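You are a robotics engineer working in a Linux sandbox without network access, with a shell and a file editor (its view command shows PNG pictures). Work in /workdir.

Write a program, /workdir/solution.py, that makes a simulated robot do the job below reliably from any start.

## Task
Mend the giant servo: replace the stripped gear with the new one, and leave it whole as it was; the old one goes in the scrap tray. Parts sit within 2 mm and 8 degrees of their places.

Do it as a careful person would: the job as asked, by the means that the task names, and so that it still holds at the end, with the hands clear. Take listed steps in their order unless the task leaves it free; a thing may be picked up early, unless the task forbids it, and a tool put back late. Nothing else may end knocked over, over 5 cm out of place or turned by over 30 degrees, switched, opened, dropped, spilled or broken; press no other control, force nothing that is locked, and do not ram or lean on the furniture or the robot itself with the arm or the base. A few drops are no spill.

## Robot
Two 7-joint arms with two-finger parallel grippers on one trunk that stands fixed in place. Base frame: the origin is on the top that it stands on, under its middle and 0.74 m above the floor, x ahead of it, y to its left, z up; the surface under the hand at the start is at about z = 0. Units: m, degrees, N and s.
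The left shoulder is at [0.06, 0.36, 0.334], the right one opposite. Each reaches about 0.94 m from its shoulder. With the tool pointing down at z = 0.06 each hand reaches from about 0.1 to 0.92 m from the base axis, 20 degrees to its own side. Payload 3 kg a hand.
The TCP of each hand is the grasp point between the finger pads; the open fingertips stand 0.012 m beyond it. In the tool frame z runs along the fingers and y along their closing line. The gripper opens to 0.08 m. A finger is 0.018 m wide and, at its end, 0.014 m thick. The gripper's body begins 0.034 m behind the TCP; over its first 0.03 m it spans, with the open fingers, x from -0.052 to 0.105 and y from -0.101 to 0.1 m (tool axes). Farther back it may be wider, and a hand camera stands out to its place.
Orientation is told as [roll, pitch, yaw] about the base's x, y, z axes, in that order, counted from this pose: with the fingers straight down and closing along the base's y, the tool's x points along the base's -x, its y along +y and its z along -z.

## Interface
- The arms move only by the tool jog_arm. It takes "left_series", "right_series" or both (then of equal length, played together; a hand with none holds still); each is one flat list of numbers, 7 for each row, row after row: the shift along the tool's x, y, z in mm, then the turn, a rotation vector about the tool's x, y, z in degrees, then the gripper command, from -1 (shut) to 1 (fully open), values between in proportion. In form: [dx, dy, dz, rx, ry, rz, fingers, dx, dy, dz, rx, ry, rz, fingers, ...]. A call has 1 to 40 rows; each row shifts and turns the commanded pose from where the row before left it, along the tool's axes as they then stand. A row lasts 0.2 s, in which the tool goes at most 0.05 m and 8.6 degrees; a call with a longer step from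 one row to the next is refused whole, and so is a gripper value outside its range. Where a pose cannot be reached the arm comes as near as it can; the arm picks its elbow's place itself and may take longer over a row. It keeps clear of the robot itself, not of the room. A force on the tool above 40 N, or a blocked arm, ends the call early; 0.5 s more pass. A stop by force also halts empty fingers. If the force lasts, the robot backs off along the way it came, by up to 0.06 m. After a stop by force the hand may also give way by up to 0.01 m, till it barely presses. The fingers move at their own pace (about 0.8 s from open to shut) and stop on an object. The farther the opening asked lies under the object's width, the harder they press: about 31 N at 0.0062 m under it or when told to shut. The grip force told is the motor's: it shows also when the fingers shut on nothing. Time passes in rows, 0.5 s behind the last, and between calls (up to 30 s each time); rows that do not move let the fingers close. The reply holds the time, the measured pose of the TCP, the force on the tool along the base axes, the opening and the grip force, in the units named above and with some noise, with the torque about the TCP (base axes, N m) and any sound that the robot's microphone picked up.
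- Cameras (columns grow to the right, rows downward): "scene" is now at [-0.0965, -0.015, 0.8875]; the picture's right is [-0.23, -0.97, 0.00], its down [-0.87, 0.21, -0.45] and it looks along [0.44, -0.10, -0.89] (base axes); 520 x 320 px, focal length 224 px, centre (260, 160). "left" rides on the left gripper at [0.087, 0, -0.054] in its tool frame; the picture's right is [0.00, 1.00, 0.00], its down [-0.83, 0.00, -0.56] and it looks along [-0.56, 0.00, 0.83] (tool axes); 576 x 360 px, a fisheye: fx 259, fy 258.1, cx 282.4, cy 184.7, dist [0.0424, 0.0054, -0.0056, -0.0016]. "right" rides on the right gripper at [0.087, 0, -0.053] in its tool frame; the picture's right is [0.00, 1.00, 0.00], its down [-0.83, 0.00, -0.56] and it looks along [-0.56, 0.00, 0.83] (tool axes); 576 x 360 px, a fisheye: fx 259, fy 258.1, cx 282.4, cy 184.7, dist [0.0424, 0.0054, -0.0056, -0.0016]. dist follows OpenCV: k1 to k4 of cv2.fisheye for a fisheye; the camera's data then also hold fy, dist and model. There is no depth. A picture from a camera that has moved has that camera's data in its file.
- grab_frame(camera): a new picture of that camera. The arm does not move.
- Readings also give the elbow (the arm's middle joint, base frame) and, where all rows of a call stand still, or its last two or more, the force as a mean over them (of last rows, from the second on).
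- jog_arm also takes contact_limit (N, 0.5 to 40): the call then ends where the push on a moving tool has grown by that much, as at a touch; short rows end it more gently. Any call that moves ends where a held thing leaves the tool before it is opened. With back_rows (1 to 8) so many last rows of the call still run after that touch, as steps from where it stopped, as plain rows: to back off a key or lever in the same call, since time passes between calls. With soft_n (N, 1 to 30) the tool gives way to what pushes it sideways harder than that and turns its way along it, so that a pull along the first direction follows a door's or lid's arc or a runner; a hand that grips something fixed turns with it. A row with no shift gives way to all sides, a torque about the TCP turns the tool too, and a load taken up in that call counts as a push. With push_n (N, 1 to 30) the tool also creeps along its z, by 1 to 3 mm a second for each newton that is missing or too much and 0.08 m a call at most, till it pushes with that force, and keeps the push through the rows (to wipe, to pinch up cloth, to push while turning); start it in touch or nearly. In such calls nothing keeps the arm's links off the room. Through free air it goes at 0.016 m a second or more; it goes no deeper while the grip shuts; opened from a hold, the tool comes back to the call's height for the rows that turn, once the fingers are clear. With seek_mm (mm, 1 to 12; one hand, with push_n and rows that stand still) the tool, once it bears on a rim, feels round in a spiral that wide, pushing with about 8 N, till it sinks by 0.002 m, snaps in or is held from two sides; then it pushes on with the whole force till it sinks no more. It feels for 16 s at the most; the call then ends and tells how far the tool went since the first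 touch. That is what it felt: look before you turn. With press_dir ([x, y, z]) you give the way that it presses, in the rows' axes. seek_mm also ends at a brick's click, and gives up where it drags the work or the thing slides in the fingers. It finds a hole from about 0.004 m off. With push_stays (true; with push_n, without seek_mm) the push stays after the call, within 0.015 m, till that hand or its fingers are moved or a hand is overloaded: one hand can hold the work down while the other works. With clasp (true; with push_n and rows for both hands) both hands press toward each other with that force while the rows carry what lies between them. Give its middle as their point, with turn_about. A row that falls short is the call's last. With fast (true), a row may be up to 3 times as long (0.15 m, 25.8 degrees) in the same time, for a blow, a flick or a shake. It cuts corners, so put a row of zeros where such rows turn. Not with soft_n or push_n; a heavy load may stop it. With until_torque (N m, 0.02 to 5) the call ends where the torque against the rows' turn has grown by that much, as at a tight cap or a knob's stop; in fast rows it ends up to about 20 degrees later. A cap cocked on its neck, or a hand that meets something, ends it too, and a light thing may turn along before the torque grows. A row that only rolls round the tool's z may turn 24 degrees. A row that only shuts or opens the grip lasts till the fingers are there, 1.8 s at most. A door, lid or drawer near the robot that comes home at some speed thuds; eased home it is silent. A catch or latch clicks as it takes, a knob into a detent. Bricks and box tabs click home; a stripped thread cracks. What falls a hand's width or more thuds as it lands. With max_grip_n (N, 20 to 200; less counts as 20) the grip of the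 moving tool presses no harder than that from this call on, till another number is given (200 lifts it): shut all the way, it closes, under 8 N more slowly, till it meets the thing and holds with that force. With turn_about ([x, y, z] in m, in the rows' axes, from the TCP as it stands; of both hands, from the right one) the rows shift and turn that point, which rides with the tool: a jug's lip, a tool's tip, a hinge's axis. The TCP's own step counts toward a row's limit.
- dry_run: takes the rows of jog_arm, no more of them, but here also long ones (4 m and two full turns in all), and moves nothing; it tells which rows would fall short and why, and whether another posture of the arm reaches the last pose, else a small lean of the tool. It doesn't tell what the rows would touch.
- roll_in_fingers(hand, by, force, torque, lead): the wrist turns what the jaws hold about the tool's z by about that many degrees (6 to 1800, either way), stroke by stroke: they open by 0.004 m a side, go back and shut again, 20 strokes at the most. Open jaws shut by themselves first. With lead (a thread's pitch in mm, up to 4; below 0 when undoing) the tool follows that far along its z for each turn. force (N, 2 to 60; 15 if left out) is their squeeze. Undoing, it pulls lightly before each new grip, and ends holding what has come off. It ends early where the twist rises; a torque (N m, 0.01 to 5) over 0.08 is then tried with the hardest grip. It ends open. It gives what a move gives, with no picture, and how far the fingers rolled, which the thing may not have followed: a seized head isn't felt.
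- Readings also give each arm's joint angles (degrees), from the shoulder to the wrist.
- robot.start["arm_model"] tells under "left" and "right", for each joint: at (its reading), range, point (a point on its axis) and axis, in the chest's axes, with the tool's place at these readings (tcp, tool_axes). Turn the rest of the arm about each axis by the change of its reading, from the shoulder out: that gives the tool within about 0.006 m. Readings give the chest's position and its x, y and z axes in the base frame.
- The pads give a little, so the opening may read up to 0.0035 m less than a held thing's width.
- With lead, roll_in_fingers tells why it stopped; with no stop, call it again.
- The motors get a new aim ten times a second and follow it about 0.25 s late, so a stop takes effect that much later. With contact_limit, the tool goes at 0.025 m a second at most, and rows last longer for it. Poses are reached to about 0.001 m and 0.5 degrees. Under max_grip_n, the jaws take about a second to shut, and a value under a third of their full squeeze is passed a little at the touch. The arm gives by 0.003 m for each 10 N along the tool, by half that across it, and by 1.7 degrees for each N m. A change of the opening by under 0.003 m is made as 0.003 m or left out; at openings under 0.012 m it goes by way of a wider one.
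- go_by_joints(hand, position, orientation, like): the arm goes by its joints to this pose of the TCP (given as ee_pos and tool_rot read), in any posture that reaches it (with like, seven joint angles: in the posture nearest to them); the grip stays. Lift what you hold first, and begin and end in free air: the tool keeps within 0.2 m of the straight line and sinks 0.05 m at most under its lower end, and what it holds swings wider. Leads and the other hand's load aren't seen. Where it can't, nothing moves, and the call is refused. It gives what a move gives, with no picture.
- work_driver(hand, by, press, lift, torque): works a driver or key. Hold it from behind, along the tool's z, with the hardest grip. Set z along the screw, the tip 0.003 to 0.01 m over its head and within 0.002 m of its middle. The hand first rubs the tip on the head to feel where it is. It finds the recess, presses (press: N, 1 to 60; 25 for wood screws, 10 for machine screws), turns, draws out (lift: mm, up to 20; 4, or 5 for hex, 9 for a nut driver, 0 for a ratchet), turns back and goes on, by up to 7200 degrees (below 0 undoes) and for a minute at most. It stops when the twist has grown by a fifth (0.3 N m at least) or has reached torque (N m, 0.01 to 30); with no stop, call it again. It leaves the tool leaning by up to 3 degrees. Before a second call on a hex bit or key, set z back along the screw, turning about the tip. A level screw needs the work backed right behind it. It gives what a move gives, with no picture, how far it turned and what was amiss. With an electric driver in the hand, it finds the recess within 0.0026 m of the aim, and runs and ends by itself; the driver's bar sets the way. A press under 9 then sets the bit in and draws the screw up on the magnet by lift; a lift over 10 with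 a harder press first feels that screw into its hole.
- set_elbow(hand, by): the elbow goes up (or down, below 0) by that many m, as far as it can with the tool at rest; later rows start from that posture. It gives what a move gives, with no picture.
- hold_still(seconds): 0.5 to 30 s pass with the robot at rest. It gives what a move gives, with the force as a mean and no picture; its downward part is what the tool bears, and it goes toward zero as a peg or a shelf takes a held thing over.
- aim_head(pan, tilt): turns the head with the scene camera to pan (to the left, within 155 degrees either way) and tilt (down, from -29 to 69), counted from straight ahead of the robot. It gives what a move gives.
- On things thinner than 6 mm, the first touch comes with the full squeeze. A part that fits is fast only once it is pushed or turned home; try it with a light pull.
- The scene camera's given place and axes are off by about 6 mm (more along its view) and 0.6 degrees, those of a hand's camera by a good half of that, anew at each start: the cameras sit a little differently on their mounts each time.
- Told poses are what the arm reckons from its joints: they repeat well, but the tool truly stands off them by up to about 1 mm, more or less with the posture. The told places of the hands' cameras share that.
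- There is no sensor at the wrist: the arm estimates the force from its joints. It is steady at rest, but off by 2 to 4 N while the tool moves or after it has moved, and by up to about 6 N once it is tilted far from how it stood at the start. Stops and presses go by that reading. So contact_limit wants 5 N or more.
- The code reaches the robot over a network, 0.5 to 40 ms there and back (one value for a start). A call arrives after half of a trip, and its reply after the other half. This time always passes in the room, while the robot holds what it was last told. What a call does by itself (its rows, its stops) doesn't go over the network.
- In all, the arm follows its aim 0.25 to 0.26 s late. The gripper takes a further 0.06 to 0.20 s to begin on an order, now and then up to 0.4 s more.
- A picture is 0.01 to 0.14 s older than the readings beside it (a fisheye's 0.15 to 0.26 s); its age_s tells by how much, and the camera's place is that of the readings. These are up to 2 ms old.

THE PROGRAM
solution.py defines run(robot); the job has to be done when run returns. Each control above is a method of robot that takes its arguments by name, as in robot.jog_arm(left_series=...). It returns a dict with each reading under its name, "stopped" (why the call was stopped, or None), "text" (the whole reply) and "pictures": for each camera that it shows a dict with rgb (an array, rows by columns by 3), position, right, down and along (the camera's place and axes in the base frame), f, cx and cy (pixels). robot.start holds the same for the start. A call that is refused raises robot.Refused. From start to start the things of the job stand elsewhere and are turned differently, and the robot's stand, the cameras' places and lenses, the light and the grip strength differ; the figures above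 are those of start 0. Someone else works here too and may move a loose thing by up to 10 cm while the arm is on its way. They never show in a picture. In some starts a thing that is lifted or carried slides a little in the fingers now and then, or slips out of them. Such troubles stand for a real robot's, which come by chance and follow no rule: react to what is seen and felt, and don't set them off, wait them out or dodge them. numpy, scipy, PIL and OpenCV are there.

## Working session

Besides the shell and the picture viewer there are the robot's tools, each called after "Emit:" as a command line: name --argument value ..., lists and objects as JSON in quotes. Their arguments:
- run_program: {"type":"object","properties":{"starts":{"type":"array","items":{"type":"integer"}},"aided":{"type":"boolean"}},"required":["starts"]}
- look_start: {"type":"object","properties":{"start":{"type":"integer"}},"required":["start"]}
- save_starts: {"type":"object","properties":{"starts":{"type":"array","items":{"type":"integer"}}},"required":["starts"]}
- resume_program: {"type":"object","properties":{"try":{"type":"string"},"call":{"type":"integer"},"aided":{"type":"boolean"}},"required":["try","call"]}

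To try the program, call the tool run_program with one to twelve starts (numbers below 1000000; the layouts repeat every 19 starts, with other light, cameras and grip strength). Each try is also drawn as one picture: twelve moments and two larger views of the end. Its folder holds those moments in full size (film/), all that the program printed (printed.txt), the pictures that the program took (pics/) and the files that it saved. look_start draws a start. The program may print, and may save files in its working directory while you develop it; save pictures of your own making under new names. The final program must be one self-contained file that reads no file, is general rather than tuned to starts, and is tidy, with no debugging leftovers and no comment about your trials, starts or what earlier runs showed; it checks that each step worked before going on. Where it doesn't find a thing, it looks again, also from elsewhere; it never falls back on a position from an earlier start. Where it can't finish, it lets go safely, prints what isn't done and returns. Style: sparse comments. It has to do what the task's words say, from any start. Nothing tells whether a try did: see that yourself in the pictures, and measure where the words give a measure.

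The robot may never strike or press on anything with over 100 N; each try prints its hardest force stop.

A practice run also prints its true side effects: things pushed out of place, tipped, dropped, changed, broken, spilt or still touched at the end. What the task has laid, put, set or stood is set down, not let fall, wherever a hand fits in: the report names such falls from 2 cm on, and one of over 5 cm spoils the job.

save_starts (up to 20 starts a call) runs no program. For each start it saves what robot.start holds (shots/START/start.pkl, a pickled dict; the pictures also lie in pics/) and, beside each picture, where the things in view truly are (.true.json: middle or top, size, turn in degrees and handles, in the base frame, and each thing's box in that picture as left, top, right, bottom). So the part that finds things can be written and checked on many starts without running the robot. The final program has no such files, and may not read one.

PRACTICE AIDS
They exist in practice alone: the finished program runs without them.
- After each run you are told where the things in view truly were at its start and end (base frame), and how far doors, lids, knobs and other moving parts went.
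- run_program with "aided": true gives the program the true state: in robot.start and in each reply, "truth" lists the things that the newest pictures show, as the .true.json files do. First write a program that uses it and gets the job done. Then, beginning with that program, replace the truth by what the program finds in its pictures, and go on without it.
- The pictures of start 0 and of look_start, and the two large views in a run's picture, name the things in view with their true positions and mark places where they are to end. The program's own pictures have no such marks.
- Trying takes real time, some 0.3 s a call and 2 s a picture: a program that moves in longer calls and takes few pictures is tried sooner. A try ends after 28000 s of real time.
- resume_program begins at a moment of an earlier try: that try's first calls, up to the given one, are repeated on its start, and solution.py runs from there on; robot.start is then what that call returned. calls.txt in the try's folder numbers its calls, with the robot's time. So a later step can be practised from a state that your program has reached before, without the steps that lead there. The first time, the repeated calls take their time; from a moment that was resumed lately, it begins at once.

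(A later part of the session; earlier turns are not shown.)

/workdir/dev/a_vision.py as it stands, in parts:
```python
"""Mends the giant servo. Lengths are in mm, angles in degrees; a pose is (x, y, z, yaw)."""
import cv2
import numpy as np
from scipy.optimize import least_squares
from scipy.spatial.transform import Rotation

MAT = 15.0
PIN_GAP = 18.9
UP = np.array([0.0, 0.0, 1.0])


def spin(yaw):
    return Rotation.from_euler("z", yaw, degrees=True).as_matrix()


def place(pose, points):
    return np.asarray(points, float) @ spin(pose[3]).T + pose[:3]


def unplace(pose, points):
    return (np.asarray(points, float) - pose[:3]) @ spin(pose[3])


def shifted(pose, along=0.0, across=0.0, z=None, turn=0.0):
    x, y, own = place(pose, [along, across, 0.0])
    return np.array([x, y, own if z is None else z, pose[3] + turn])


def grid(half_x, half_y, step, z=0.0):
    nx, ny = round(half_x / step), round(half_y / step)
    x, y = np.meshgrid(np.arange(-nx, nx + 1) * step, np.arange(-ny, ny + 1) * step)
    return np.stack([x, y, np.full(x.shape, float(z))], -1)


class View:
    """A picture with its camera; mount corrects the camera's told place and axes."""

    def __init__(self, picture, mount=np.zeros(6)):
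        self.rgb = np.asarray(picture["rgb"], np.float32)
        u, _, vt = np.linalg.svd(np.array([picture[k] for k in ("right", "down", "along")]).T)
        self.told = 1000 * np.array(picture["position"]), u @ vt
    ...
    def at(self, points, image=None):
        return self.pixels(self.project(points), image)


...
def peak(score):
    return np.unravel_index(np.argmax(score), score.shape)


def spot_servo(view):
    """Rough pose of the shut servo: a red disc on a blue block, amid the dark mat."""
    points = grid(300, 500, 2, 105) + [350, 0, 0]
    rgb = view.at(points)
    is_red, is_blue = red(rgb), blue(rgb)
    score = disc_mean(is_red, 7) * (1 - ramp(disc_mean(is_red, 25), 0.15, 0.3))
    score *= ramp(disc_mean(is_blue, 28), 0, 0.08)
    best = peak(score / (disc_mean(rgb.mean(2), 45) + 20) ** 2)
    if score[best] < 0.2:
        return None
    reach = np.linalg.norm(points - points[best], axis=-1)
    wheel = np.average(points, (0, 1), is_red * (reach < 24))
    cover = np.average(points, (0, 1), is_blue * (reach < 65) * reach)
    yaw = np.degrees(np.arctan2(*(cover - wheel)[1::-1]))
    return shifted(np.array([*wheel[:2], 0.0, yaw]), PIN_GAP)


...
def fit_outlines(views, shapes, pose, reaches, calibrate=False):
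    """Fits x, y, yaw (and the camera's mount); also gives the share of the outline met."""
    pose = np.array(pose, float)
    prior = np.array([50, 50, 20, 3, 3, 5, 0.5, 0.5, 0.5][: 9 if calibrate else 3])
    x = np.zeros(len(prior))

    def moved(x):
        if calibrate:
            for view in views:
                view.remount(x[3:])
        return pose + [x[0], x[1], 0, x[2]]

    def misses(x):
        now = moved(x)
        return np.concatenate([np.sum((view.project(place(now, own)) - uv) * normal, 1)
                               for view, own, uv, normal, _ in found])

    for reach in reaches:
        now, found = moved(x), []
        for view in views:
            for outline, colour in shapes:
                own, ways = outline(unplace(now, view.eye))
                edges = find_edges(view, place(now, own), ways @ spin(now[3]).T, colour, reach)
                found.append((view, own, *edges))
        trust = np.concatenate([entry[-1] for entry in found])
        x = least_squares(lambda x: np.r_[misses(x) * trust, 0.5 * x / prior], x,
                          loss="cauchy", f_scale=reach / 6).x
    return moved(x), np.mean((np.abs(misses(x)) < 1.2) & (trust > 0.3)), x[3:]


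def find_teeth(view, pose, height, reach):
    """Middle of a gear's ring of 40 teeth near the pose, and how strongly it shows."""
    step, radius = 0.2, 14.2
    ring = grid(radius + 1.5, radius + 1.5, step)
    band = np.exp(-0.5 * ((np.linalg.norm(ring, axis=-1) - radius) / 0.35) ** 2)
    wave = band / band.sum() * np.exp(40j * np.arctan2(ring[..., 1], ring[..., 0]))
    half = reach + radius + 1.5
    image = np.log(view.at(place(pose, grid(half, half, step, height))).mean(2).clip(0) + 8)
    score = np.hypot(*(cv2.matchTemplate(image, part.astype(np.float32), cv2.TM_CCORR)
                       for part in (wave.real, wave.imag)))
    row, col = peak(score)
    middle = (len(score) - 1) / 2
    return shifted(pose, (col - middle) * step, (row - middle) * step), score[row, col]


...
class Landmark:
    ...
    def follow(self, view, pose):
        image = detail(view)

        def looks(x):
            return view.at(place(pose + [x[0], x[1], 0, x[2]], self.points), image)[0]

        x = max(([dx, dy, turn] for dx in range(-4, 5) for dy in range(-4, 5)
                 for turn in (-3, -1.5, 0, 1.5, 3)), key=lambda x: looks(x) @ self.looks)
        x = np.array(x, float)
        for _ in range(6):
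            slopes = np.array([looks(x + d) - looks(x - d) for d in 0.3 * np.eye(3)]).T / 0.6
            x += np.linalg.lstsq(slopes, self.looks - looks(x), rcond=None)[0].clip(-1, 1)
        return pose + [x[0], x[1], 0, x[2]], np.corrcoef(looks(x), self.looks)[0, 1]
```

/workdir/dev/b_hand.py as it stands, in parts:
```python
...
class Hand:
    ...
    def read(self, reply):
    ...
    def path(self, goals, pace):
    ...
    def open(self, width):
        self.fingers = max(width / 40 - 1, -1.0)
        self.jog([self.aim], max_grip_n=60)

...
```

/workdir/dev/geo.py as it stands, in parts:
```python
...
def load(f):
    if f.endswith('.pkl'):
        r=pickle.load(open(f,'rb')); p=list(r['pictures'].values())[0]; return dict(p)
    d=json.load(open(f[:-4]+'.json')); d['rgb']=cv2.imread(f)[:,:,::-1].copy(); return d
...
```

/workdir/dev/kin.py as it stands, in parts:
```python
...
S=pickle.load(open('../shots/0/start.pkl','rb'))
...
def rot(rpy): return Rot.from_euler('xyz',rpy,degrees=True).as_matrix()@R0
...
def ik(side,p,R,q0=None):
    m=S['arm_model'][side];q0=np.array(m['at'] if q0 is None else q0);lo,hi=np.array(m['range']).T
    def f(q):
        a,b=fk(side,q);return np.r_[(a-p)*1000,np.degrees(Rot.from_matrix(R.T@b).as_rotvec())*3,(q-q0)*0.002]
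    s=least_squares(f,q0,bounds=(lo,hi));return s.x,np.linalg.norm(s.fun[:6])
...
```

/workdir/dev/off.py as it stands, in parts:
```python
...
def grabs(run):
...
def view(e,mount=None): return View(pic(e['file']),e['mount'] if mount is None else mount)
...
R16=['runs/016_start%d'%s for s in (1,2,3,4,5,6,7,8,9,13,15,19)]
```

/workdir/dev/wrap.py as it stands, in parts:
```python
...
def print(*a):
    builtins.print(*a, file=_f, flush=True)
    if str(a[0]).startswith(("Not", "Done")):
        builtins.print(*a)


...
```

View /tmp/m1.png

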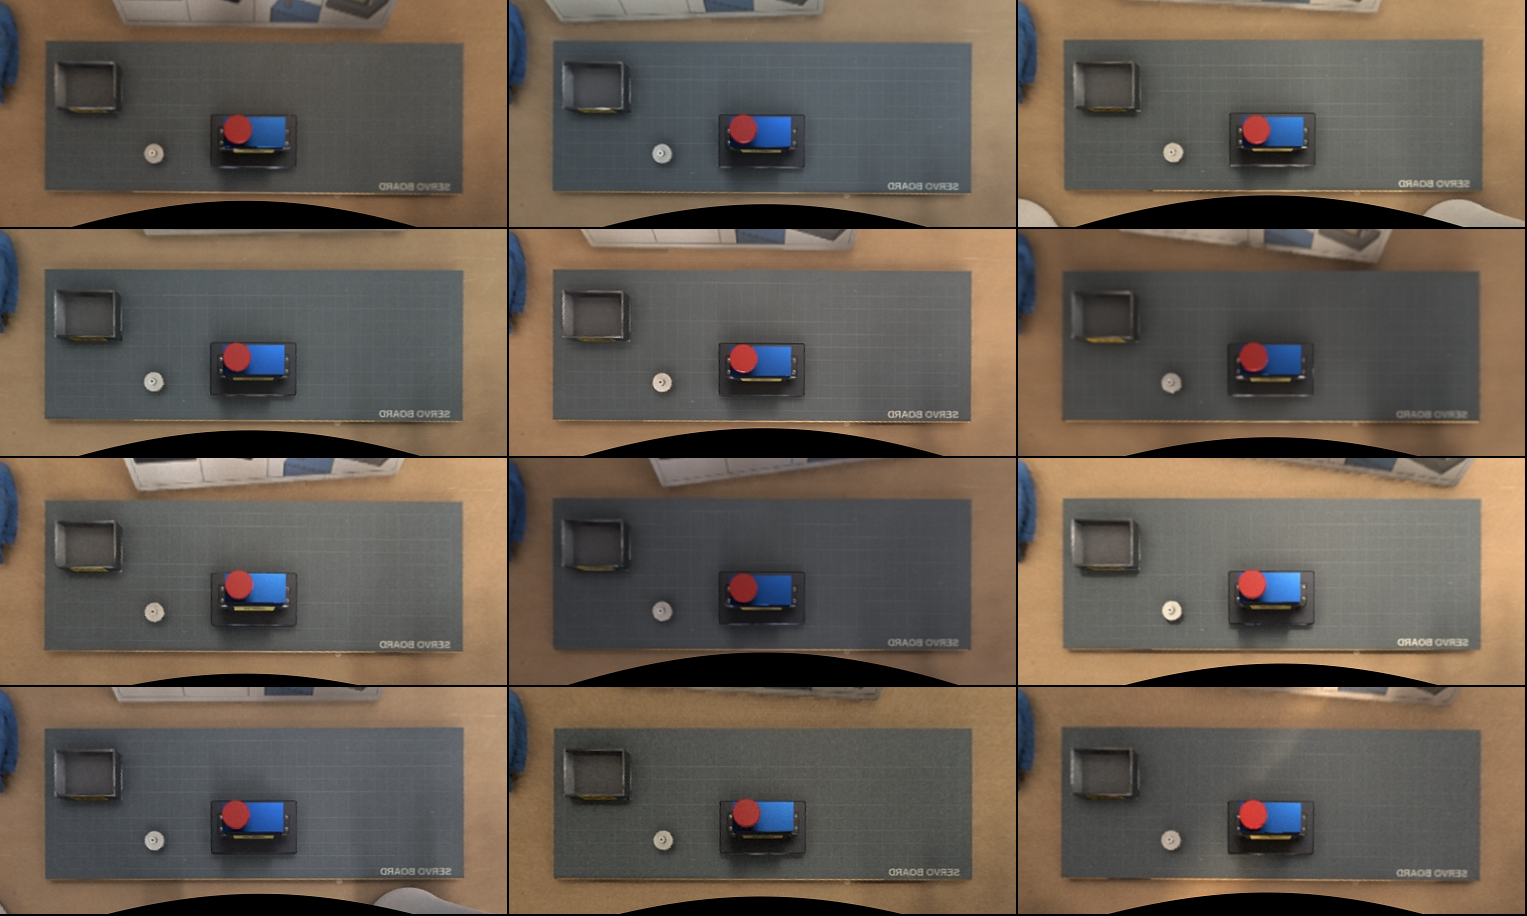

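```bash
cd /workdir; cat >> dev/a_vision.py <<'E'


def spot_box(view, near, reach, half, turns, avoid=None):
    """The level rectangle whose four sides all show best: its pose and their strength."""
    step, found = 1.5, []
    nx, ny = (round(h / step) for h in half)
    for turn in turns:
        pose = shifted(near, turn=turn)
        points = place(pose, grid(reach + half[0], reach + half[1], step))
        image = np.log(view.at(points).clip(0) + 15)
        dy, dx = (np.linalg.norm(cv2.blur(np.gradient(image, axis=axis), size), axis=2)
                  for axis, size in ((0, (2 * nx - 3, 1)), (1, (1, 2 * ny - 3))))
        dy, dx = (cv2.GaussianBlur(d.clip(0, 0.15), (0, 0), 1.2) for d in (dy, dx))
        score = (dx[ny:-ny, :-2 * nx] * dx[ny:-ny, 2 * nx:]
                 * dy[:-2 * ny, nx:-nx] * dy[2 * ny:, nx:-nx]) ** 0.25
        middles = points[ny:-ny, nx:-nx]
        if avoid is not None:
            score *= np.linalg.norm(middles[..., :2] - avoid[:2], axis=-1) > 70
        found.append((np.r_[middles[peak(score)], pose[3]], score.max()))
    return max(found, key=lambda entry: entry[1])
E
cat > /tmp/a.py <<'E'
exec(open('/workdir/dev/off.py').read())
import time
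for r in R16:
    e=grabs(r)[0];v=view(e);s=np.array(e['truth']['giant servo']);t=np.array(e['truth']['scrap tray'])
    pose=np.array([s[0],s[1],0,90.]);t0=time.time()
    a,sa=spot_box(v,shifted(pose,0,-40,z=37),330,(44,34),range(-90,90,10),pose);t1=time.time()
    b,sb=spot_box(v,shifted(pose,30,30,z=27),120,(65,40),range(-45,45,3))
    c,sc=spot_box(v,shifted(pose,0,0,z=15),150,(330,120),range(-10,11,2))
    print(r[9:],a[:2]-t[:2],a[3],'%.3f'%sa,'|',b[:2]-s[:2],b[3],'%.3f'%sb,'|',c[:2]-s[:2],c[3],'%.3f'%sc,'%.1f %.1f'%(t1-t0,time.time()-t1))
E
python3 /tmp/a.py
```

```text
start1 [164.92  90.49] 80.0 0.143 | [-3.  0.] 90.0 0.112 | [37.5  1.5] 90.0 0.079 0.8 0.7
start2 [-2.5  1. ] 90.0 0.135 | [-1.5 -1.5] 90.0 0.116 | [37.5 -1.5] 90.0 0.084 0.8 0.7
start3 [205.93  46.71] 80.0 0.146 | [1.5 1.5] 90.0 0.133 | [40.5  3. ] 90.0 0.092 0.9 0.7
start4 [-2.5  2.5] 90.0 0.123 | [0. 0.] 90.0 0.113 | [39. -0.] 90.0 0.094 0.8 0.7
start5 [177.09  21.33] 80.0 0.137 | [-49.32  -2.56] 93.0 0.116 | [37.5 -1.5] 90.0 0.083 1.0 0.8
start6 [185.85 170.82] 120.0 0.134 | [-1.5 -1.5] 90.0 0.107 | [37.5 -1.5] 90.0 0.069 0.9 0.7
start7 [168.5 209.5] 0.0 0.123 | [-1.5  1.5] 90.0 0.111 | [37.5 -0. ] 90.0 0.073 0.8 0.7
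start8 [-5.5 -0.5] 90.0 0.124 | [ 0.  -1.5] 90.0 0.107 | [37.5 -1.5] 90.0 0.091 0.9 0.7
start9 [207.48 289.07] 10.0 0.127 | [-42.   0.] 90.0 0.103 | [37.5 -0. ] 90.0 0.088 0.9 0.7
start13 [184.29  79.46] 80.0 0.132 | [-1.5  0. ] 90.0 0.110 | [37.5  1.5] 90.0 0.095 1.0 0.7
start15 [-5.5  2.5] 90.0 0.135 | [0.  1.5] 90.0 0.119 | [37.5 -0. ] 90.0 0.093 0.8 0.7
start19 [206.87 275.25] 10.0 0.129 | [-1.31 -1.54] 93.0 0.110 | [39.  -1.5] 90.0 0.088 0.8 0.7
```

```bash
cd /workdir; python3 - <<'E'
s=open('dev/a_vision.py').read()
i=s.index('def spot_box')
s=s[:i]+'''def spot_box(view, near, reach, half, turns, allowed=None):
    """The level rectangle whose four sides all show best: its pose and their strength."""
    step, found = 1.5, []
    nx, ny = (round(h / step) for h in half)
    for turn in turns:
        pose = shifted(near, turn=turn)
        points = place(pose, grid(reach + half[0], reach + half[1], step))
        image = np.log(view.at(points).clip(0) + 15)
        sides = []
        for axis, size in ((0, (2 * nx - 3, 1)), (1, (1, 2 * ny - 3))):
            slope = cv2.blur(np.gradient(image, axis=axis).clip(-0.06, 0.06), size)
            sides.append(cv2.GaussianBlur(np.abs(slope).mean(2) / 0.06, (0, 0), 1.0))
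        dy, dx = sides
        score = (dx[ny:-ny, :-2 * nx] * dx[ny:-ny, 2 * nx:]
                 * dy[:-2 * ny, nx:-nx] * dy[2 * ny:, nx:-nx]) ** 0.25
        middles = points[ny:-ny, nx:-nx]
        if allowed:
            score *= allowed(middles)
        found.append((np.r_[middles[peak(score)], pose[3]], score.max()))
    return max(found, key=lambda entry: entry[1])
'''
open('dev/a_vision.py','w').write(s)
E
cat > /tmp/a.py <<'E'
exec(open('/workdir/dev/off.py').read())
import time
for r in R16:
    G=grabs(r)
    e=G[0];v=view(e);s=np.array(e['truth']['giant servo']);t=np.array(e['truth']['scrap tray'])
    pose=np.array([s[0],s[1],0,90.]);t0=time.time()
    c,sc=spot_box(v,shifted(pose,0,0,z=15),150,(330,120),range(-10,11,2))
    ok=lambda p:(np.abs(unplace(c,p)[...,:2])<[320,110]).all(-1)&(np.linalg.norm(p[...,:2]-pose[:2],axis=-1)>75)
    a,sa=spot_box(v,shifted(pose,0,-40,z=37),330,(44,34),range(-90,90,10),ok);t1=time.time()
    a2,sa2=spot_box(v,shifted(pose,0,-40,z=37),330,(44,34),range(-90,90,10),lambda p:ok(p)&(np.linalg.norm(p[...,:2]-a[:2],axis=-1)>25))
    b,sb=spot_box(v,shifted(pose,30,30,z=27),120,(65,40),range(-45,45,3))
    out=''
    for k,g in enumerate(G):
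        if g['notes'][0][0]=='servo' if g.get('notes') else 0:
            b2,sb2=spot_box(view(g),shifted(pose,30,30,z=27),120,(65,40),range(-45,45,3));out+=' %.0f/%.2f'%(np.linalg.norm(b2[:2]-s[:2]),sb2)
    print(r[9:],a[:2]-t[:2],a[3],'%.2f (%.2f)'%(sa,sa2),'|',b[:2]-s[:2],b[3],'%.2f'%sb,'|',c[:2]-s[:2],c[3],'%.2f'%sc,out[:60])
E
python3 /tmp/a.py
```

```text
start1 [-2.5  1. ] 90.0 0.71 (0.43) | [-1.5  0. ] 90.0 0.70 | [34.5  1.5] 90.0 0.51  38/0.49 38/0.50 38/0.57 2/0.63 2/0.61 2/0.64 5/0.58 5/0.51
start2 [-2.5 -0.5] 90.0 0.78 (0.48) | [-3.  -1.5] 90.0 0.74 | [34.5 -1.5] 90.0 0.56  3/0.52 3/0.50 0/0.50 4/0.62 4/0.60 5/0.63 4/0.56 5/0.56 5/0
start3 [-10.    2.5] 90.0 0.78 (0.47) | [1.5 1.5] 90.0 0.89 | [39.  3.] 90.0 0.58  3/0.49 32/0.50 1/0.54 1/0.68 2/0.64 2/0.64 2/0.61 2/0.54 1/
start4 [-10.   1.] 90.0 0.81 (0.47) | [-3.  0.] 90.0 0.69 | [37.5 -0. ] 90.0 0.61  5/0.55 38/0.55 38/0.56 2/0.62 2/0.65 2/0.61 2/0.57 2/0.56 2
start5 [-2.5  1. ] 90.0 0.77 (0.42) | [ 1.5 -1.5] 90.0 0.68 | [36.  -1.5] 90.0 0.53  0/0.53 2/0.51 2/0.48 4/0.56 0/0.64 2/0.56 0/0.53 0/0.57 2/0
start6 [-11.5  -0.5] 90.0 0.63 (0.44) | [ 0.  -1.5] 90.0 0.66 | [37.5 -1.5] 90.0 0.50  3/0.58 3/0.59 3/0.61 3/0.67 3/0.63 3/0.62 3/0.63 3/0.56 18/
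start7 [-13.   1.] 90.0 0.67 (0.42) | [-3.   1.5] 90.0 0.60 | [34.5 -0. ] 90.0 0.51  4/0.49 3/0.51 3/0.51 3/0.62 3/0.60 3/0.64 3/0.59 3/0.58 3/0
start8 [-10.   -0.5] 90.0 0.77 (0.48) | [ 0.  -1.5] 90.0 0.70 | [39.  -1.5] 90.0 0.54  2/0.60 2/0.57 38/0.56 2/0.59 2/0.56 2/0.59 2/0.56 2/0.52 2/
start9 [-1.  4.] 90.0 0.79 (0.42) | [-3.  0.] 90.0 0.66 | [37.5 -0. ] 90.0 0.59  2/0.57 2/0.54 2/0.50 2/0.74 2/0.71 2/0.71 2/0.66 2/0.70 2/0
start13 [-1.   2.5] 90.0 0.73 (0.42) | [-1.5  0. ] 90.0 0.76 | [37.5  1.5] 90.0 0.62  2/0.64 2/0.60 2/0.64 2/0.66 2/0.68 2/0.68 2/0.63 2/0.61 2/0
start15 [-2.5  2.5] 90.0 0.77 (0.42) | [-1.5  1.5] 90.0 0.63 | [37.5 -0. ] 90.0 0.60  2/0.51 2/0.52 2/0.51 2/0.58 2/0.59 2/0.60 2/0.58 2/0.53 2/0
start19 [-10.    2.5] 90.0 0.72 (0.43) | [ 1.5 -3. ] 90.0 0.59 | [36.  -1.5] 90.0 0.55  2/0.53 0/0.51 2/0.52
```

```bash
cd /workdir; cat dev/kin.py; python3 - <<'E'
import pickle
s=pickle.load(open('/workdir/shots/0/start.pkl','rb'))
for side in ('left','right'):
    m=s['arm_model'][side]
    print(side,[j['range'] for j in m['joints']] if 'joints' in m else m)
for k in (0,1,3,7,13): 
    s=pickle.load(open('/workdir/shots/%d/start.pkl'%k,'rb'));print(k,s['chest position'],s['left_ee_pos'],s['right_ee_pos'],s['right_joint angles'])
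E
```

```text
from geo import *
S=pickle.load(open('../shots/0/start.pkl','rb'))
R0=np.diag([-1.,1,-1])
def rot(rpy): return Rot.from_euler('xyz',rpy,degrees=True).as_matrix()@R0
def fk(side,q):
    m=S['arm_model'][side];R=np.eye(3);t=np.zeros(3)
    for a,p,at,qi in zip(m['axis'],m['point'],m['at'],q):
        Ri=Rot.from_rotvec(np.array(a)*np.radians(qi-at)).as_matrix()
        t=t+R@(np.array(p)-Ri@np.array(p));R=R@Ri
    return R@np.array(m['tcp'])+t+[0,0,0.334],R@np.array(m['tool_axes']).T
def ik(side,p,R,q0=None):
    m=S['arm_model'][side];q0=np.array(m['at'] if q0 is None else q0);lo,hi=np.array(m['range']).T
    def f(q):
        a,b=fk(side,q);return np.r_[(a-p)*1000,np.degrees(Rot.from_matrix(R.T@b).as_rotvec())*3,(q-q0)*0.002]
    s=least_squares(f,q0,bounds=(lo,hi));return s.x,np.linalg.norm(s.fun[:6])
if __name__=='__main__':
  np.set_printoptions(precision=0)
  for sx,sy in [(.275,.01),(.275,.11),(.225,.06),(.225,.11),(.225,.01)]:
    print('servo',sx,sy)
    for name,side,p,o in [('L hold','left',[sx,sy+.06,.068],(0,-45,-90)),('R hold','right',[sx,sy-.06,.068],(0,-45,90)),('L work','left',[sx,sy+.02,.14],(0,0,-90)),('L pull','left',[sx,sy,.13],(0,-15,-90)),('R work','right',[sx,sy-.02,.14],(0,0,90)),('R new','right',[sx-.02,sy-.15,.14],(0,0,90)),('R new lo','right',[sx-.02,sy-.15,.035],(0,0,90)),('L new','left',[sx-.02,sy-.15,.035],(0,0,-90)),('R tray','right',[sx+.08,sy-.25,.14],(0,0,90)),('L tray','left',[sx+.08,sy-.25,.035],(0,0,-90))]:
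        q,e=ik(side,np.array(p),rot(o));print('  ',name,q,round(e,2))
left {'at': [12.6, 10.93, 4.51, 106.95, -0.95, 62.17, 17.44], 'range': [[-164.0, 164.0], [-99.0, 99.0], [-164.0, 164.0], [6.0, 174.0], [-164.0, 164.0], [-33.0, 179.0], [-209.0, 119.0]], 'point': [[0.06, 0.36, 0.0], [0.06, 0.36, 0.0], [0.1185, 0.3469, 0.3103], [0.1959, 0.323, 0.2947], [0.5569, 0.2108, 0.1883], [0.5569, 0.2108, 0.1883], [0.6408, 0.1843, 0.0813]], 'axis': [[0.0, 0.0, -1.0], [0.2182, 0.9759, 0.0], [-0.185, 0.0414, -0.9819], [0.2928, 0.9561, -0.0149], [-0.8435, 0.2656, 0.467], [0.3002, 0.9539, -0.0002], [0.0002, 0.0002, 1.0]], 'slides': [False, False, False, False, False, False, False], 'tcp': [0.6408, 0.1843, -0.0187], 'tool_axes': [[-1.0, 0.0006, 0.0002], [0.0006, 1.0, -0.0002], [-0.0002, -0.0002, -1.0]]}
right {'at': [0.32, -19.0, 4.59, 138.5, 1.66, 60.54, 3.62], 'range': [[-164.0, 164.0], [-99.0, 99.0], [-164.0, 164.0], [6.0, 174.0], [-164.0, 164.0], [-33.0, 179.0], [-209.0, 119.0]], 'point': [[0.06, -0.36, 0.0], [0.06, -0.36, 0.0], [-0.0429, -0.3606, 0.2988], [0.0348, -0.3535, 0.3256], [0.4086, -0.3261, 0.208], [0.4086, -0.3261, 0.208], [0.4962, -0.3203, 0.1009]], 'axis': [[0.0, 0.0, 1.0], [-0.0056, 1.0, 0.0], [-0.3256, -0.0018, 0.9455], [-0.0813, 0.9963, -0.0261], [0.8681, 0.058, -0.493], [-0.0671, 0.9977, -0.0009], [-0.0013, -0.001, -1.0]], 'slides': [False, False, False, False, False, False, False], 'tcp': [0.4961, -0.3204, 0.0009], 'tool_axes': [[-1.0, -0.0041, 0.0014], [-0.0041, 1.0, -0.001], [-0.0013, -0.001, -1.0]]}
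0 [0.0001, 0.0002, 0.3339] [0.6409, 0.1838, 0.3155] [0.4961, -0.3207, 0.3349] [0.3, -19.0, 4.6, 138.5, 1.7, 60.5, 3.6]
1 [-0.0001, -0.0001, 0.3343] [0.4222, 0.3164, 0.3587] [0.5567, -0.0576, 0.3179] [25.7, 6.5, 5.8, 112.5, -0.7, 61.0, 31.8]
3 [-0.0001, 0.0001, 0.3341] [0.6351, 0.2659, 0.3319] [0.6193, -0.1765, 0.3319] [13.8, 7.1, 4.6, 109.6, -0.6, 63.4, 18.6]
7 [-0.0, 0.0001, 0.3339] [0.5257, 0.4014, 0.2729] [0.5102, -0.1416, 0.2897] [-12.5, -6.6, 37.8, 131.2, 5.0, 54.1, 22.2]
13 [0.0, 0.0001, 0.334] [0.4973, 0.3921, 0.3449] [0.551, -0.1441, 0.3544] [17.9, -2.9, 5.7, 118.6, 0.3, 64.3, 23.6]
```

```bash
cd /workdir/dev; cat > /tmp/k.py <<'E'
import sys;sys.path.insert(0,'/workdir/dev')
from kin import *
np.set_printoptions(precision=0)
def elbow(side,q):
    m=S['arm_model'][side];R=np.eye(3);t=np.zeros(3)
    for a,p,at,qi in list(zip(m['axis'],m['point'],m['at'],q))[:3]:
        Ri=Rot.from_rotvec(np.array(a)*np.radians(qi-at)).as_matrix()
        t=t+R@(np.array(p)-Ri@np.array(p));R=R@Ri
    return 1000*(R@np.array(m['point'][3])+t+[0,0,0.334])
def track(side,a,b):
    q=None
    for s in np.r_[0,np.linspace(0,1,25),np.linspace(1,0,25)]:
        p=np.array(a)*(1-s)+np.array(b)*s
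        q,e=ik(side,p[:3]/1000,rot(p[:2:-1]),q)
        if s==1: end=(q,round(e,1),elbow(side,q))
    print('   ',side,*end,'back',q)
for H in [(380,0,380),(450,0,400),(500,0,420),(350,0,300)]:
    print(H)
    track('right',(400,-100,300,-90,0,0),(*H,-90,90,0))
    track('right',(400,-100,300,0,0,0),(*H,0,0,90))
    track('left',(400,200,300,90,0,0),(*H,90,90,0))
    track('left',(400,200,300,0,0,0),(*H,0,0,-90))
E
python3 /tmp/k.py
```

```text
(380, 0, 380)
    right [ 18. -20.  12. 155. 114.  73.  42.] 0.0 [  26. -354.  659.] back [ -7. -25.  43. 143.  20.  58. 112.]
    right [ 37. -19.  -7. 154. 112.  67. -50.] 0.0 [  44. -384.  659.] back [ 11. -20.  25. 143.  10.  56.  29.]
    left [ 31. -19.  -1. 154. 112.  69.  41.] 0.0 [ 38. 375. 660.] back [  0. -31.  24. 152.  14.  58. 104.]
    left [ 55. -21. -24. 154. 110.  62. -52.] 0.0 [ 63. 413. 656.] back [ 16. -29.   9. 152.   5.  57.  21.]
(450, 0, 400)
    right [ 12. -11.  13. 143. 109.  74.  45.] 0.0 [  74. -338.  660.] back [ -7. -25.  42. 143.  20.  58. 112.]
    right [ 31. -11.  -6. 143. 107.  71. -45.] 0.0 [  83. -356.  660.] back [ 11. -20.  25. 143.  10.  56.  29.]
    left [ 25. -11.  -0. 143. 107.  72.  45.] 0.0 [ 80. 351. 660.] back [  0. -31.  24. 152.  14.  58. 104.]
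    left [ 48. -12. -22. 143. 106.  68. -46.] 0.0 [ 91. 372. 659.] back [ 16. -29.   9. 152.   5.  56.  21.]
(500, 0, 420)
    right [  7.  -5.  15. 134. 105.  74.  49.] 0.0 [ 107. -333.  656.] back [ -7. -25.  42. 143.  20.  58. 112.]
    right [ 26.  -5.  -4. 134. 104.  73. -41.] 0.0 [ 111. -341.  656.] back [ 11. -20.  25. 143.  10.  56.  29.]
    left [ 21.  -5.   1. 134. 105.  73.  49.] 0.0 [110. 339. 656.] back [  0. -31.  24. 152.  14.  58. 104.]
    left [ 42.  -5. -20. 134. 104.  71. -42.] 0.0 [114. 348. 656.] back [ 16. -29.   9. 152.   5.  57.  21.]
(350, 0, 300)
    right [ 17. -12.  14. 160. 119.  76.  29.] 0.0 [  67. -336.  660.] back [ -8. -25.  43. 143.  20.  58. 112.]
    right [ 37. -11.  -5. 159. 117.  73. -62.] 0.0 [  79. -355.  660.] back [ 11. -20.  26. 143.  11.  56.  29.]
    left [ 32. -11.  -0. 159. 118.  74.  28.] 0.0 [ 76. 350. 660.] back [ -0. -31.  25. 152.  15.  58. 103.]
    left [ 57. -12. -25. 159. 116.  70. -64.] 0.0 [ 92. 374. 659.] back [ 16. -29.   9. 152.   5.  57.  21.]
```

```bash
cd /workdir; grep -h "measured" runs/016_start*/printed.txt | awk '{print $3, $NF}' | grep -v "^gear\|Not" | sort | awk '{a[$1]=a[$1]" "$2} END{for(k in a) print k, a[k]}' | cut -c1-200
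cat > /tmp/a.py <<'E'
exec(open('/workdir/dev/off.py').read())
seats={'new gear':(18.9,74,5),'stripped gear':(18.9,74,5),'brass gear':(0,79,5),'output gear':(-18.9,85,6)}
for r in R16[:9]:
    out=[]
    for g in grabs(r):
        if g.get('notes') and g['notes'][0][0]=='servo' and len(g['notes'][0])==3:
            sv=np.array(g['notes'][0][1]);v=view(g);T=g['truth']
            on=[n for n in seats if n in T and np.linalg.norm(np.array(T[n][:2])-shifted(sv,seats[n][0])[:2])<3 and T[n][2]>70 and T[n][2]<100]
            if not on or T['gear cover'][2]>80 and T['gear cover'][2]<90: continue
            n=on[-1];s=shifted(sv,seats[n][0],z=seats[n][1]);p,sc=find_teeth(v,s,seats[n][2],4)
            out.append('%s %.1f,%.1f %.3f'%(n[:3],*unplace(s,p[:3])[:2],sc))
    print(r[9:],' | '.join(out))
E
python3 /tmp/a.py
```

```text
wheel  0.0 0.883 0.9 0.933 0.967 0.967 0.967 0.983 1.0
new  0.113 0.18 0.183 0.186 0.188 0.194 0.199 0.223 0.225 0.23 0.244
['stops  one']
output  0.07 0.104 0.112 0.122 0.123 0.126 0.137 0.145 0.158 0.172 0.177
in  one
cover  0.537 0.561 0.585 0.744 0.756 0.768 0.78 0.793 0.805 0.963 ]
brass  0.079 0.094 0.111 0.113 0.128 0.128 0.132 0.133 0.138 0.144 0.158
start1 out -0.2,-0.2 0.099 | bra 0.0,0.0 0.084 | str -0.2,-0.2 0.025 | new -0.0,-0.4 0.064
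start2 out -0.2,0.2 0.144 | bra -0.2,0.2 0.107 | str -0.4,0.2 0.038 | new -0.2,0.2 0.092 | bra -0.0,0.2 0.082 | out -0.2,0.2 0.150
start3 out -0.2,-0.2 0.109 | bra 0.2,0.2 0.091 | str -0.2,-0.2 0.033 | new -0.2,-0.2 0.084 | bra -0.2,0.0 0.075 | out 0.0,-0.4 0.113
start4 out -0.2,0.2 0.153 | bra 0.0,0.0 0.128 | str -0.2,0.2 0.047 | new -0.2,-0.2 0.124 | bra 0.0,0.0 0.096 | out -0.4,-0.2 0.158
start5 out -0.2,0.2 0.166 | bra -0.2,0.2 0.120 | str -0.2,0.2 0.040 | new -0.4,-0.0 0.121 | bra -0.2,0.6 0.063 | out -0.4,0.2 0.151
start6 out -0.4,0.2 0.068 | bra -0.2,0.2 0.042 | str -0.6,0.4 0.017 | new -0.4,-0.0 0.037 | bra 0.0,0.0 0.032 | out -0.4,-0.4 0.059
start7 out -0.4,0.2 0.136 | bra -0.2,0.4 0.100 | str -0.2,0.4 0.035 | new -0.4,0.2 0.074 | bra -0.6,-0.8 0.079 | out -0.2,0.2 0.133
start8 out -0.2,0.2 0.124 | bra -0.2,0.2 0.086 | str -0.2,0.0 0.036 | new -0.6,0.2 0.075 | bra -0.2,0.4 0.066 | out 0.0,0.0 0.111
start9 out -0.2,0.2 0.138 | bra -0.2,0.0 0.092 | str -0.6,-0.4 0.026 | new 0.0,0.0 0.072 | bra -0.4,0.0 0.065 | out -0.2,-0.4 0.126
```

```bash
cd /workdir; python3 - <<'E'
s=open('dev/a_vision.py').read()
s=s.replace("return shifted(pose, (col - middle) * step, (row - middle) * step), score[row, col]","return shifted(pose, (col - middle) * step, (row - middle) * step), score.max() / score.mean()")
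open('dev/a_vision.py','w').write(s)
E
cat > /tmp/a.py <<'E'
exec(open('/workdir/dev/off.py').read())
seats={'new gear':(18.9,74,5),'stripped gear':(18.9,74,5),'brass gear':(0,79,5),'output gear':(-18.9,85,6)}
tr={};fa={}
for r in R16:
    for g in grabs(r):
        T=g['truth'];n0=g['notes'][0] if g.get('notes') else ['']
        if n0[0]=='servo' and len(n0)==3:
            sv=np.array(n0[1]);v=view(g)
            on=[n for n in seats if n in T and np.linalg.norm(np.array(T[n][:2])-shifted(sv,seats[n][0])[:2])<3 and T[n][2]>70 and T[n][2]<100]
            for n in seats:
                if n in on[-1:] and not (T['gear cover'][2]>80 and T['gear cover'][2]<90): d=tr
                elif n not in on and not(n in('new gear','stripped gear') and on): d=fa
                else: continue
                s=shifted(sv,seats[n][0],z=seats[n][1]);p,sc=find_teeth(v,s,seats[n][2],8);d.setdefault('A '+n,[]).append(sc)
        if n0[0].startswith('measured') and 'gear' in n0[0]:
            v=view(g);s=np.array(n0[1]);tr.setdefault(n0[0],[]).append(find_teeth(v,s,5.5,8)[1]);fa.setdefault('mat',[]).append(find_teeth(v,shifted(s,0,35),5.5,8)[1])
        if 'stripped gear' in T and 30<T['stripped gear'][2]<45 and T['stripped gear'][1]<-100:
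            pass
for k,v in tr.items(): print('true',k,np.sort(v).round(1))
for k,v in fa.items(): print('false',k,np.sort(v).round(1)[-6:])
E
python3 /tmp/a.py
```

```text
true A output gear [ 9.2  9.3  9.7  9.8 10.2 10.2 10.2 10.3 10.5 10.8 11.1 11.1 11.2 11.3 11.3 11.5 11.8 11.9 11.9 12. ]
true A brass gear [ 4.8  6.   6.4  7.   7.2  7.3  7.4  7.4  7.7  7.8  8.   8.9  9.2  9.3  9.4  9.5  9.5  9.6  9.7 10.2 10.3]
true A stripped gear [4.1 4.8 5.2 5.3 5.4 5.4 5.8 6.2 6.4 6.4 6.8]
true measured new gear [13.9 14.5 14.7 14.8 15.2 15.3 15.5 15.5 15.5 15.6 15.9]
true measured brass gear [11.6 11.7 11.7 11.7 11.7 11.8 11.9 11.9 12.3 12.6 12.6]
true A new gear [ 8.9  9.2  9.6  9.7 10.2 10.3 10.4 10.5 10.6 10.7 11.3]
true measured output gear [12.  12.7 12.9 13.6 13.9 13.9 14.  14.  14.1 14.2 14.3]
false A new gear [3.3 3.3 3.4 3.8 4.  4.3]
false A stripped gear [3.3 3.3 3.4 3.8 4.  4.3]
false A brass gear [3.9 4.  4.2 4.2 4.5 4.5]
false A output gear [5.4 5.6 5.6 5.8 6.1 6.3]
false mat [7.9 8.  8.2 8.2 8.3 8.5]
```

```bash
cd /workdir; mkdir -p dev/v2; cp dev/a_vision.py dev/b_hand.py dev/c_job.py dev/wrap.py dev/v2/; python3 - <<'E'
s=open('dev/a_vision.py').read()
a=s.index('"""Mends');b=s.index('def grid(')
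s='''"""Mends the giant servo.

Lengths are in mm and angles in degrees. A pose is (x, y, z, yaw, pitch, roll) in the base frame.
"""
import cv2
import numpy as np
from scipy.optimize import least_squares, minimize
from scipy.spatial.transform import Rotation

MAT = 15.0
PIN_GAP = 18.9
UP = np.array([0.0, 0.0, 1.0])


def pose_at(x, y, z, yaw=0.0, pitch=0.0, roll=0.0):
    return np.array([x, y, z, yaw, pitch, roll], float)


def turning(pose):
    return Rotation.from_euler("xyz", pose[:2:-1], degrees=True).as_matrix()


def place(pose, points):
    return np.asarray(points, float) @ turning(pose).T + pose[:3]


def unplace(pose, points):
    return (np.asarray(points, float) - pose[:3]) @ turning(pose)


def shifted(pose, along=0.0, across=0.0, z=None, turn=0.0, lean=0.0):
    """A pose moved over the table in the axes of its own yaw."""
    x, y, own = place(pose_at(*pose[:4]), [along, across, 0.0])
    return pose_at(x, y, own if z is None else z, pose[3] + turn, lean)


def apart(a, b):
    return np.linalg.norm(a[..., :2] - b[:2], axis=-1)


'''+s[b:]
s=s.replace("shifted(np.array([*wheel[:2], 0.0, yaw]), PIN_GAP)","shifted(pose_at(*wheel[:2], 0, yaw), PIN_GAP)")
s=s.replace("return pose + [x[0], x[1], 0, x[2]]\n","return pose + pose_at(x[0], x[1], 0, x[2])\n")
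s=s.replace("ways @ spin(now[3]).T","ways @ turning(now).T")
s=s.replace("    pose = np.array(pose, float)\n    prior","    prior")
s=s.replace("place(pose + [x[0], x[1], 0, x[2]], self.points)","place(pose + pose_at(x[0], x[1], 0, x[2]), self.points)")
s=s.replace("return pose + [x[0], x[1], 0, x[2]], np.corr","return pose + pose_at(x[0], x[1], 0, x[2]), np.corr")
s=s.replace("np.r_[middles[peak(score)], pose[3]]","pose_at(*middles[peak(score)], pose[3])")
s=s.replace("for dx in range(-4, 5) for dy in range(-4, 5)","for dx in range(-5, 6) for dy in range(-5, 6)")
open('dev/a_vision.py','w').write(s)
E
grep -n "spin\|\[x\[0\]" dev/a_vision.py
cat > dev/b_hand.py <<'E'


class Trouble(Exception):
    """The step did not work; looking again and repeating it may help."""


def tool_axes(aim):
    return turning(aim) @ np.diag([-1.0, 1.0, -1.0])


class Hand:
    """One arm. Its camera trails the tool, so yaw is also the way the camera faces."""

    def __init__(self, robot, side):
        self.robot, self.side = robot, side
        self.mount = np.zeros(6)
        self.opening = 80.0
        self.heard = ""
        self.aim = np.zeros(6)
        self.read(robot.start)
        self.aim = self.at.copy()

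    def read(self, reply):
        turn = np.array(reply[self.side + "_tool_rot"][::-1], float)
        turn[0] += 360 * round((self.aim[3] - turn[0]) / 360)
        self.at = np.r_[1000 * np.array(reply[self.side + "_ee_pos"]), turn]
        self.width = 1000 * reply[self.side + "_gripper_width"]
        self.force = np.array(reply[self.side + "_wrist_force"])
        self.stopped = reply.get("stopped")
        self.heard += "".join(s for s in reply.get("text", "").split("\n") if "heard" in s)

    def jog(self, aims, **options):
        """Plays one row for each aim; False if the call was stopped."""
        fingers = min(self.opening / 40 - 1, 1.0)
        for first in range(0, len(aims), 40):
            rows = []
            for aim in aims[first:first + 40]:
                axes = tool_axes(self.aim)
                turn = Rotation.from_matrix(axes.T @ tool_axes(aim)).as_rotvec(degrees=True)
                rows += [*(axes.T @ (aim[:3] - self.aim[:3])), *turn, fingers]
                self.aim = aim.copy()
            series = {self.side + "_series": [float(v) for v in rows]}
            self.read(self.robot.jog_arm(**series, **options))
            if self.stopped:
                if "as much as was asked" in self.stopped and not np.ptp(aims, axis=0)[:2].any():
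                    self.aim[2] = self.at[2]
                else:
                    self.aim = self.at.copy()
                return False
        return True

    def path(self, goals, pace):
        aims, last = [], self.aim
        for goal in goals:
            way = goal - last
            count = int(np.ceil(max(np.linalg.norm(way[:3]) / pace, np.abs(way[3:]).sum() / 8.4)))
            if count:
                aims += [last + way * k / count for k in range(1, count + 1)] + [goal]
            last = goal
        return aims or [last]

    def go(self, *goals, pace=25):
        for goals in (goals, goals[-1:]):
            aims = self.path(goals, pace)
            if not self.jog(aims + aims[-1:]):
                raise Trouble(self.stopped)
            if np.linalg.norm(self.at[:3] - self.aim[:3]) < 4:
                return
            self.aim = self.at.copy()
        raise Trouble("a place is out of reach")

    def settle(self, goal, axes=(1, 1, 1)):
        """Nudges the aim till the reading is at the goal."""
        for _ in range(3):
            miss = (goal[:3] - self.at[:3]) * axes
            if not 0.4 < np.linalg.norm(miss) < 4:
                break
            self.jog([self.aim + pose_at(*miss)])

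    def lower(self, z, limit, pace=2.0):
        """Goes straight down; True if it touches something on the way."""
        goal = pose_at(*self.aim[:2], z, *self.aim[3:])
        return not self.jog(self.path([goal], pace), contact_limit=limit)

    def rise(self, z, pace=8):
        if z > self.aim[2]:
            self.jog(self.path([pose_at(*self.aim[:2], z, *self.aim[3:])], pace))

    def seek(self):
        down = [float(v) for v in -tool_axes(self.aim)[2]]
        self.jog([self.aim] * 2, push_n=8, seek_mm=5, press_dir=down)
        self.aim = self.at.copy()

    def open(self, width):
        """Moves the fingers, from a little higher if they drag on something."""
        self.opening = width
        for _ in range(3):
            if self.jog([self.aim], max_grip_n=60):
                break
            self.rise(self.aim[2] + 1)

    def look(self):
        picture = self.robot.grab_frame(camera=self.side)["pictures"][self.side]
        return View(picture, self.mount)
E
grep -h "as much as was asked" -r runs/0*/printed.txt | head -3 | cut -c1-420
```

```text
go t 58.7 p [ 389.9 -118.8   30.7] e [-0.1  1.2  5.7] [0.1, -0.1, 89.9] F [-0.6, -0.3, -1.4] T [-0.03, 0.03, 0.12] w 0.0308 31.0 stopped in row 7 (right hand): the force on the tool changed by as much as was asked; the commanded pose now lies on the row's line, as far along as the tool got ["stopped in row 7 (right hand): the force on the tool changed by as much as was asked; the commanded pose now lies on the row's 
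go t 73.2 p [274.8  68.1  68. ] e [-0.2 -0.6  8. ] [0.0, -39.8, -89.8] F [-1.2, 0.2, 3.9] T [-0.16, 0.34, 0.4] w 0.0 23.0 stopped in row 19 (left hand): the force on the tool changed by as much as was asked; the commanded pose now lies on the row's line, as far along as the tool got ["stopped in row 19 (left hand): the force on the tool changed by as much as was asked; the commanded pose now lies on the row's line, a
go t 88.4 p [355.6 129.9  37.9] e [ 0.6 -0.1  7.9] [0.2, -0.1, 90.0] F [-0.8, 0.3, 0.1] T [-0.16, 0.11, 0.1] w 0.0346 31.0 stopped in row 7 (right hand): the force on the tool changed by as much as was asked; the commanded pose now lies on the row's line, as far along as the tool got ["stopped in row 7 (right hand): the force on the tool changed by as much as was asked; the commanded pose now lies on the row's line, 
```

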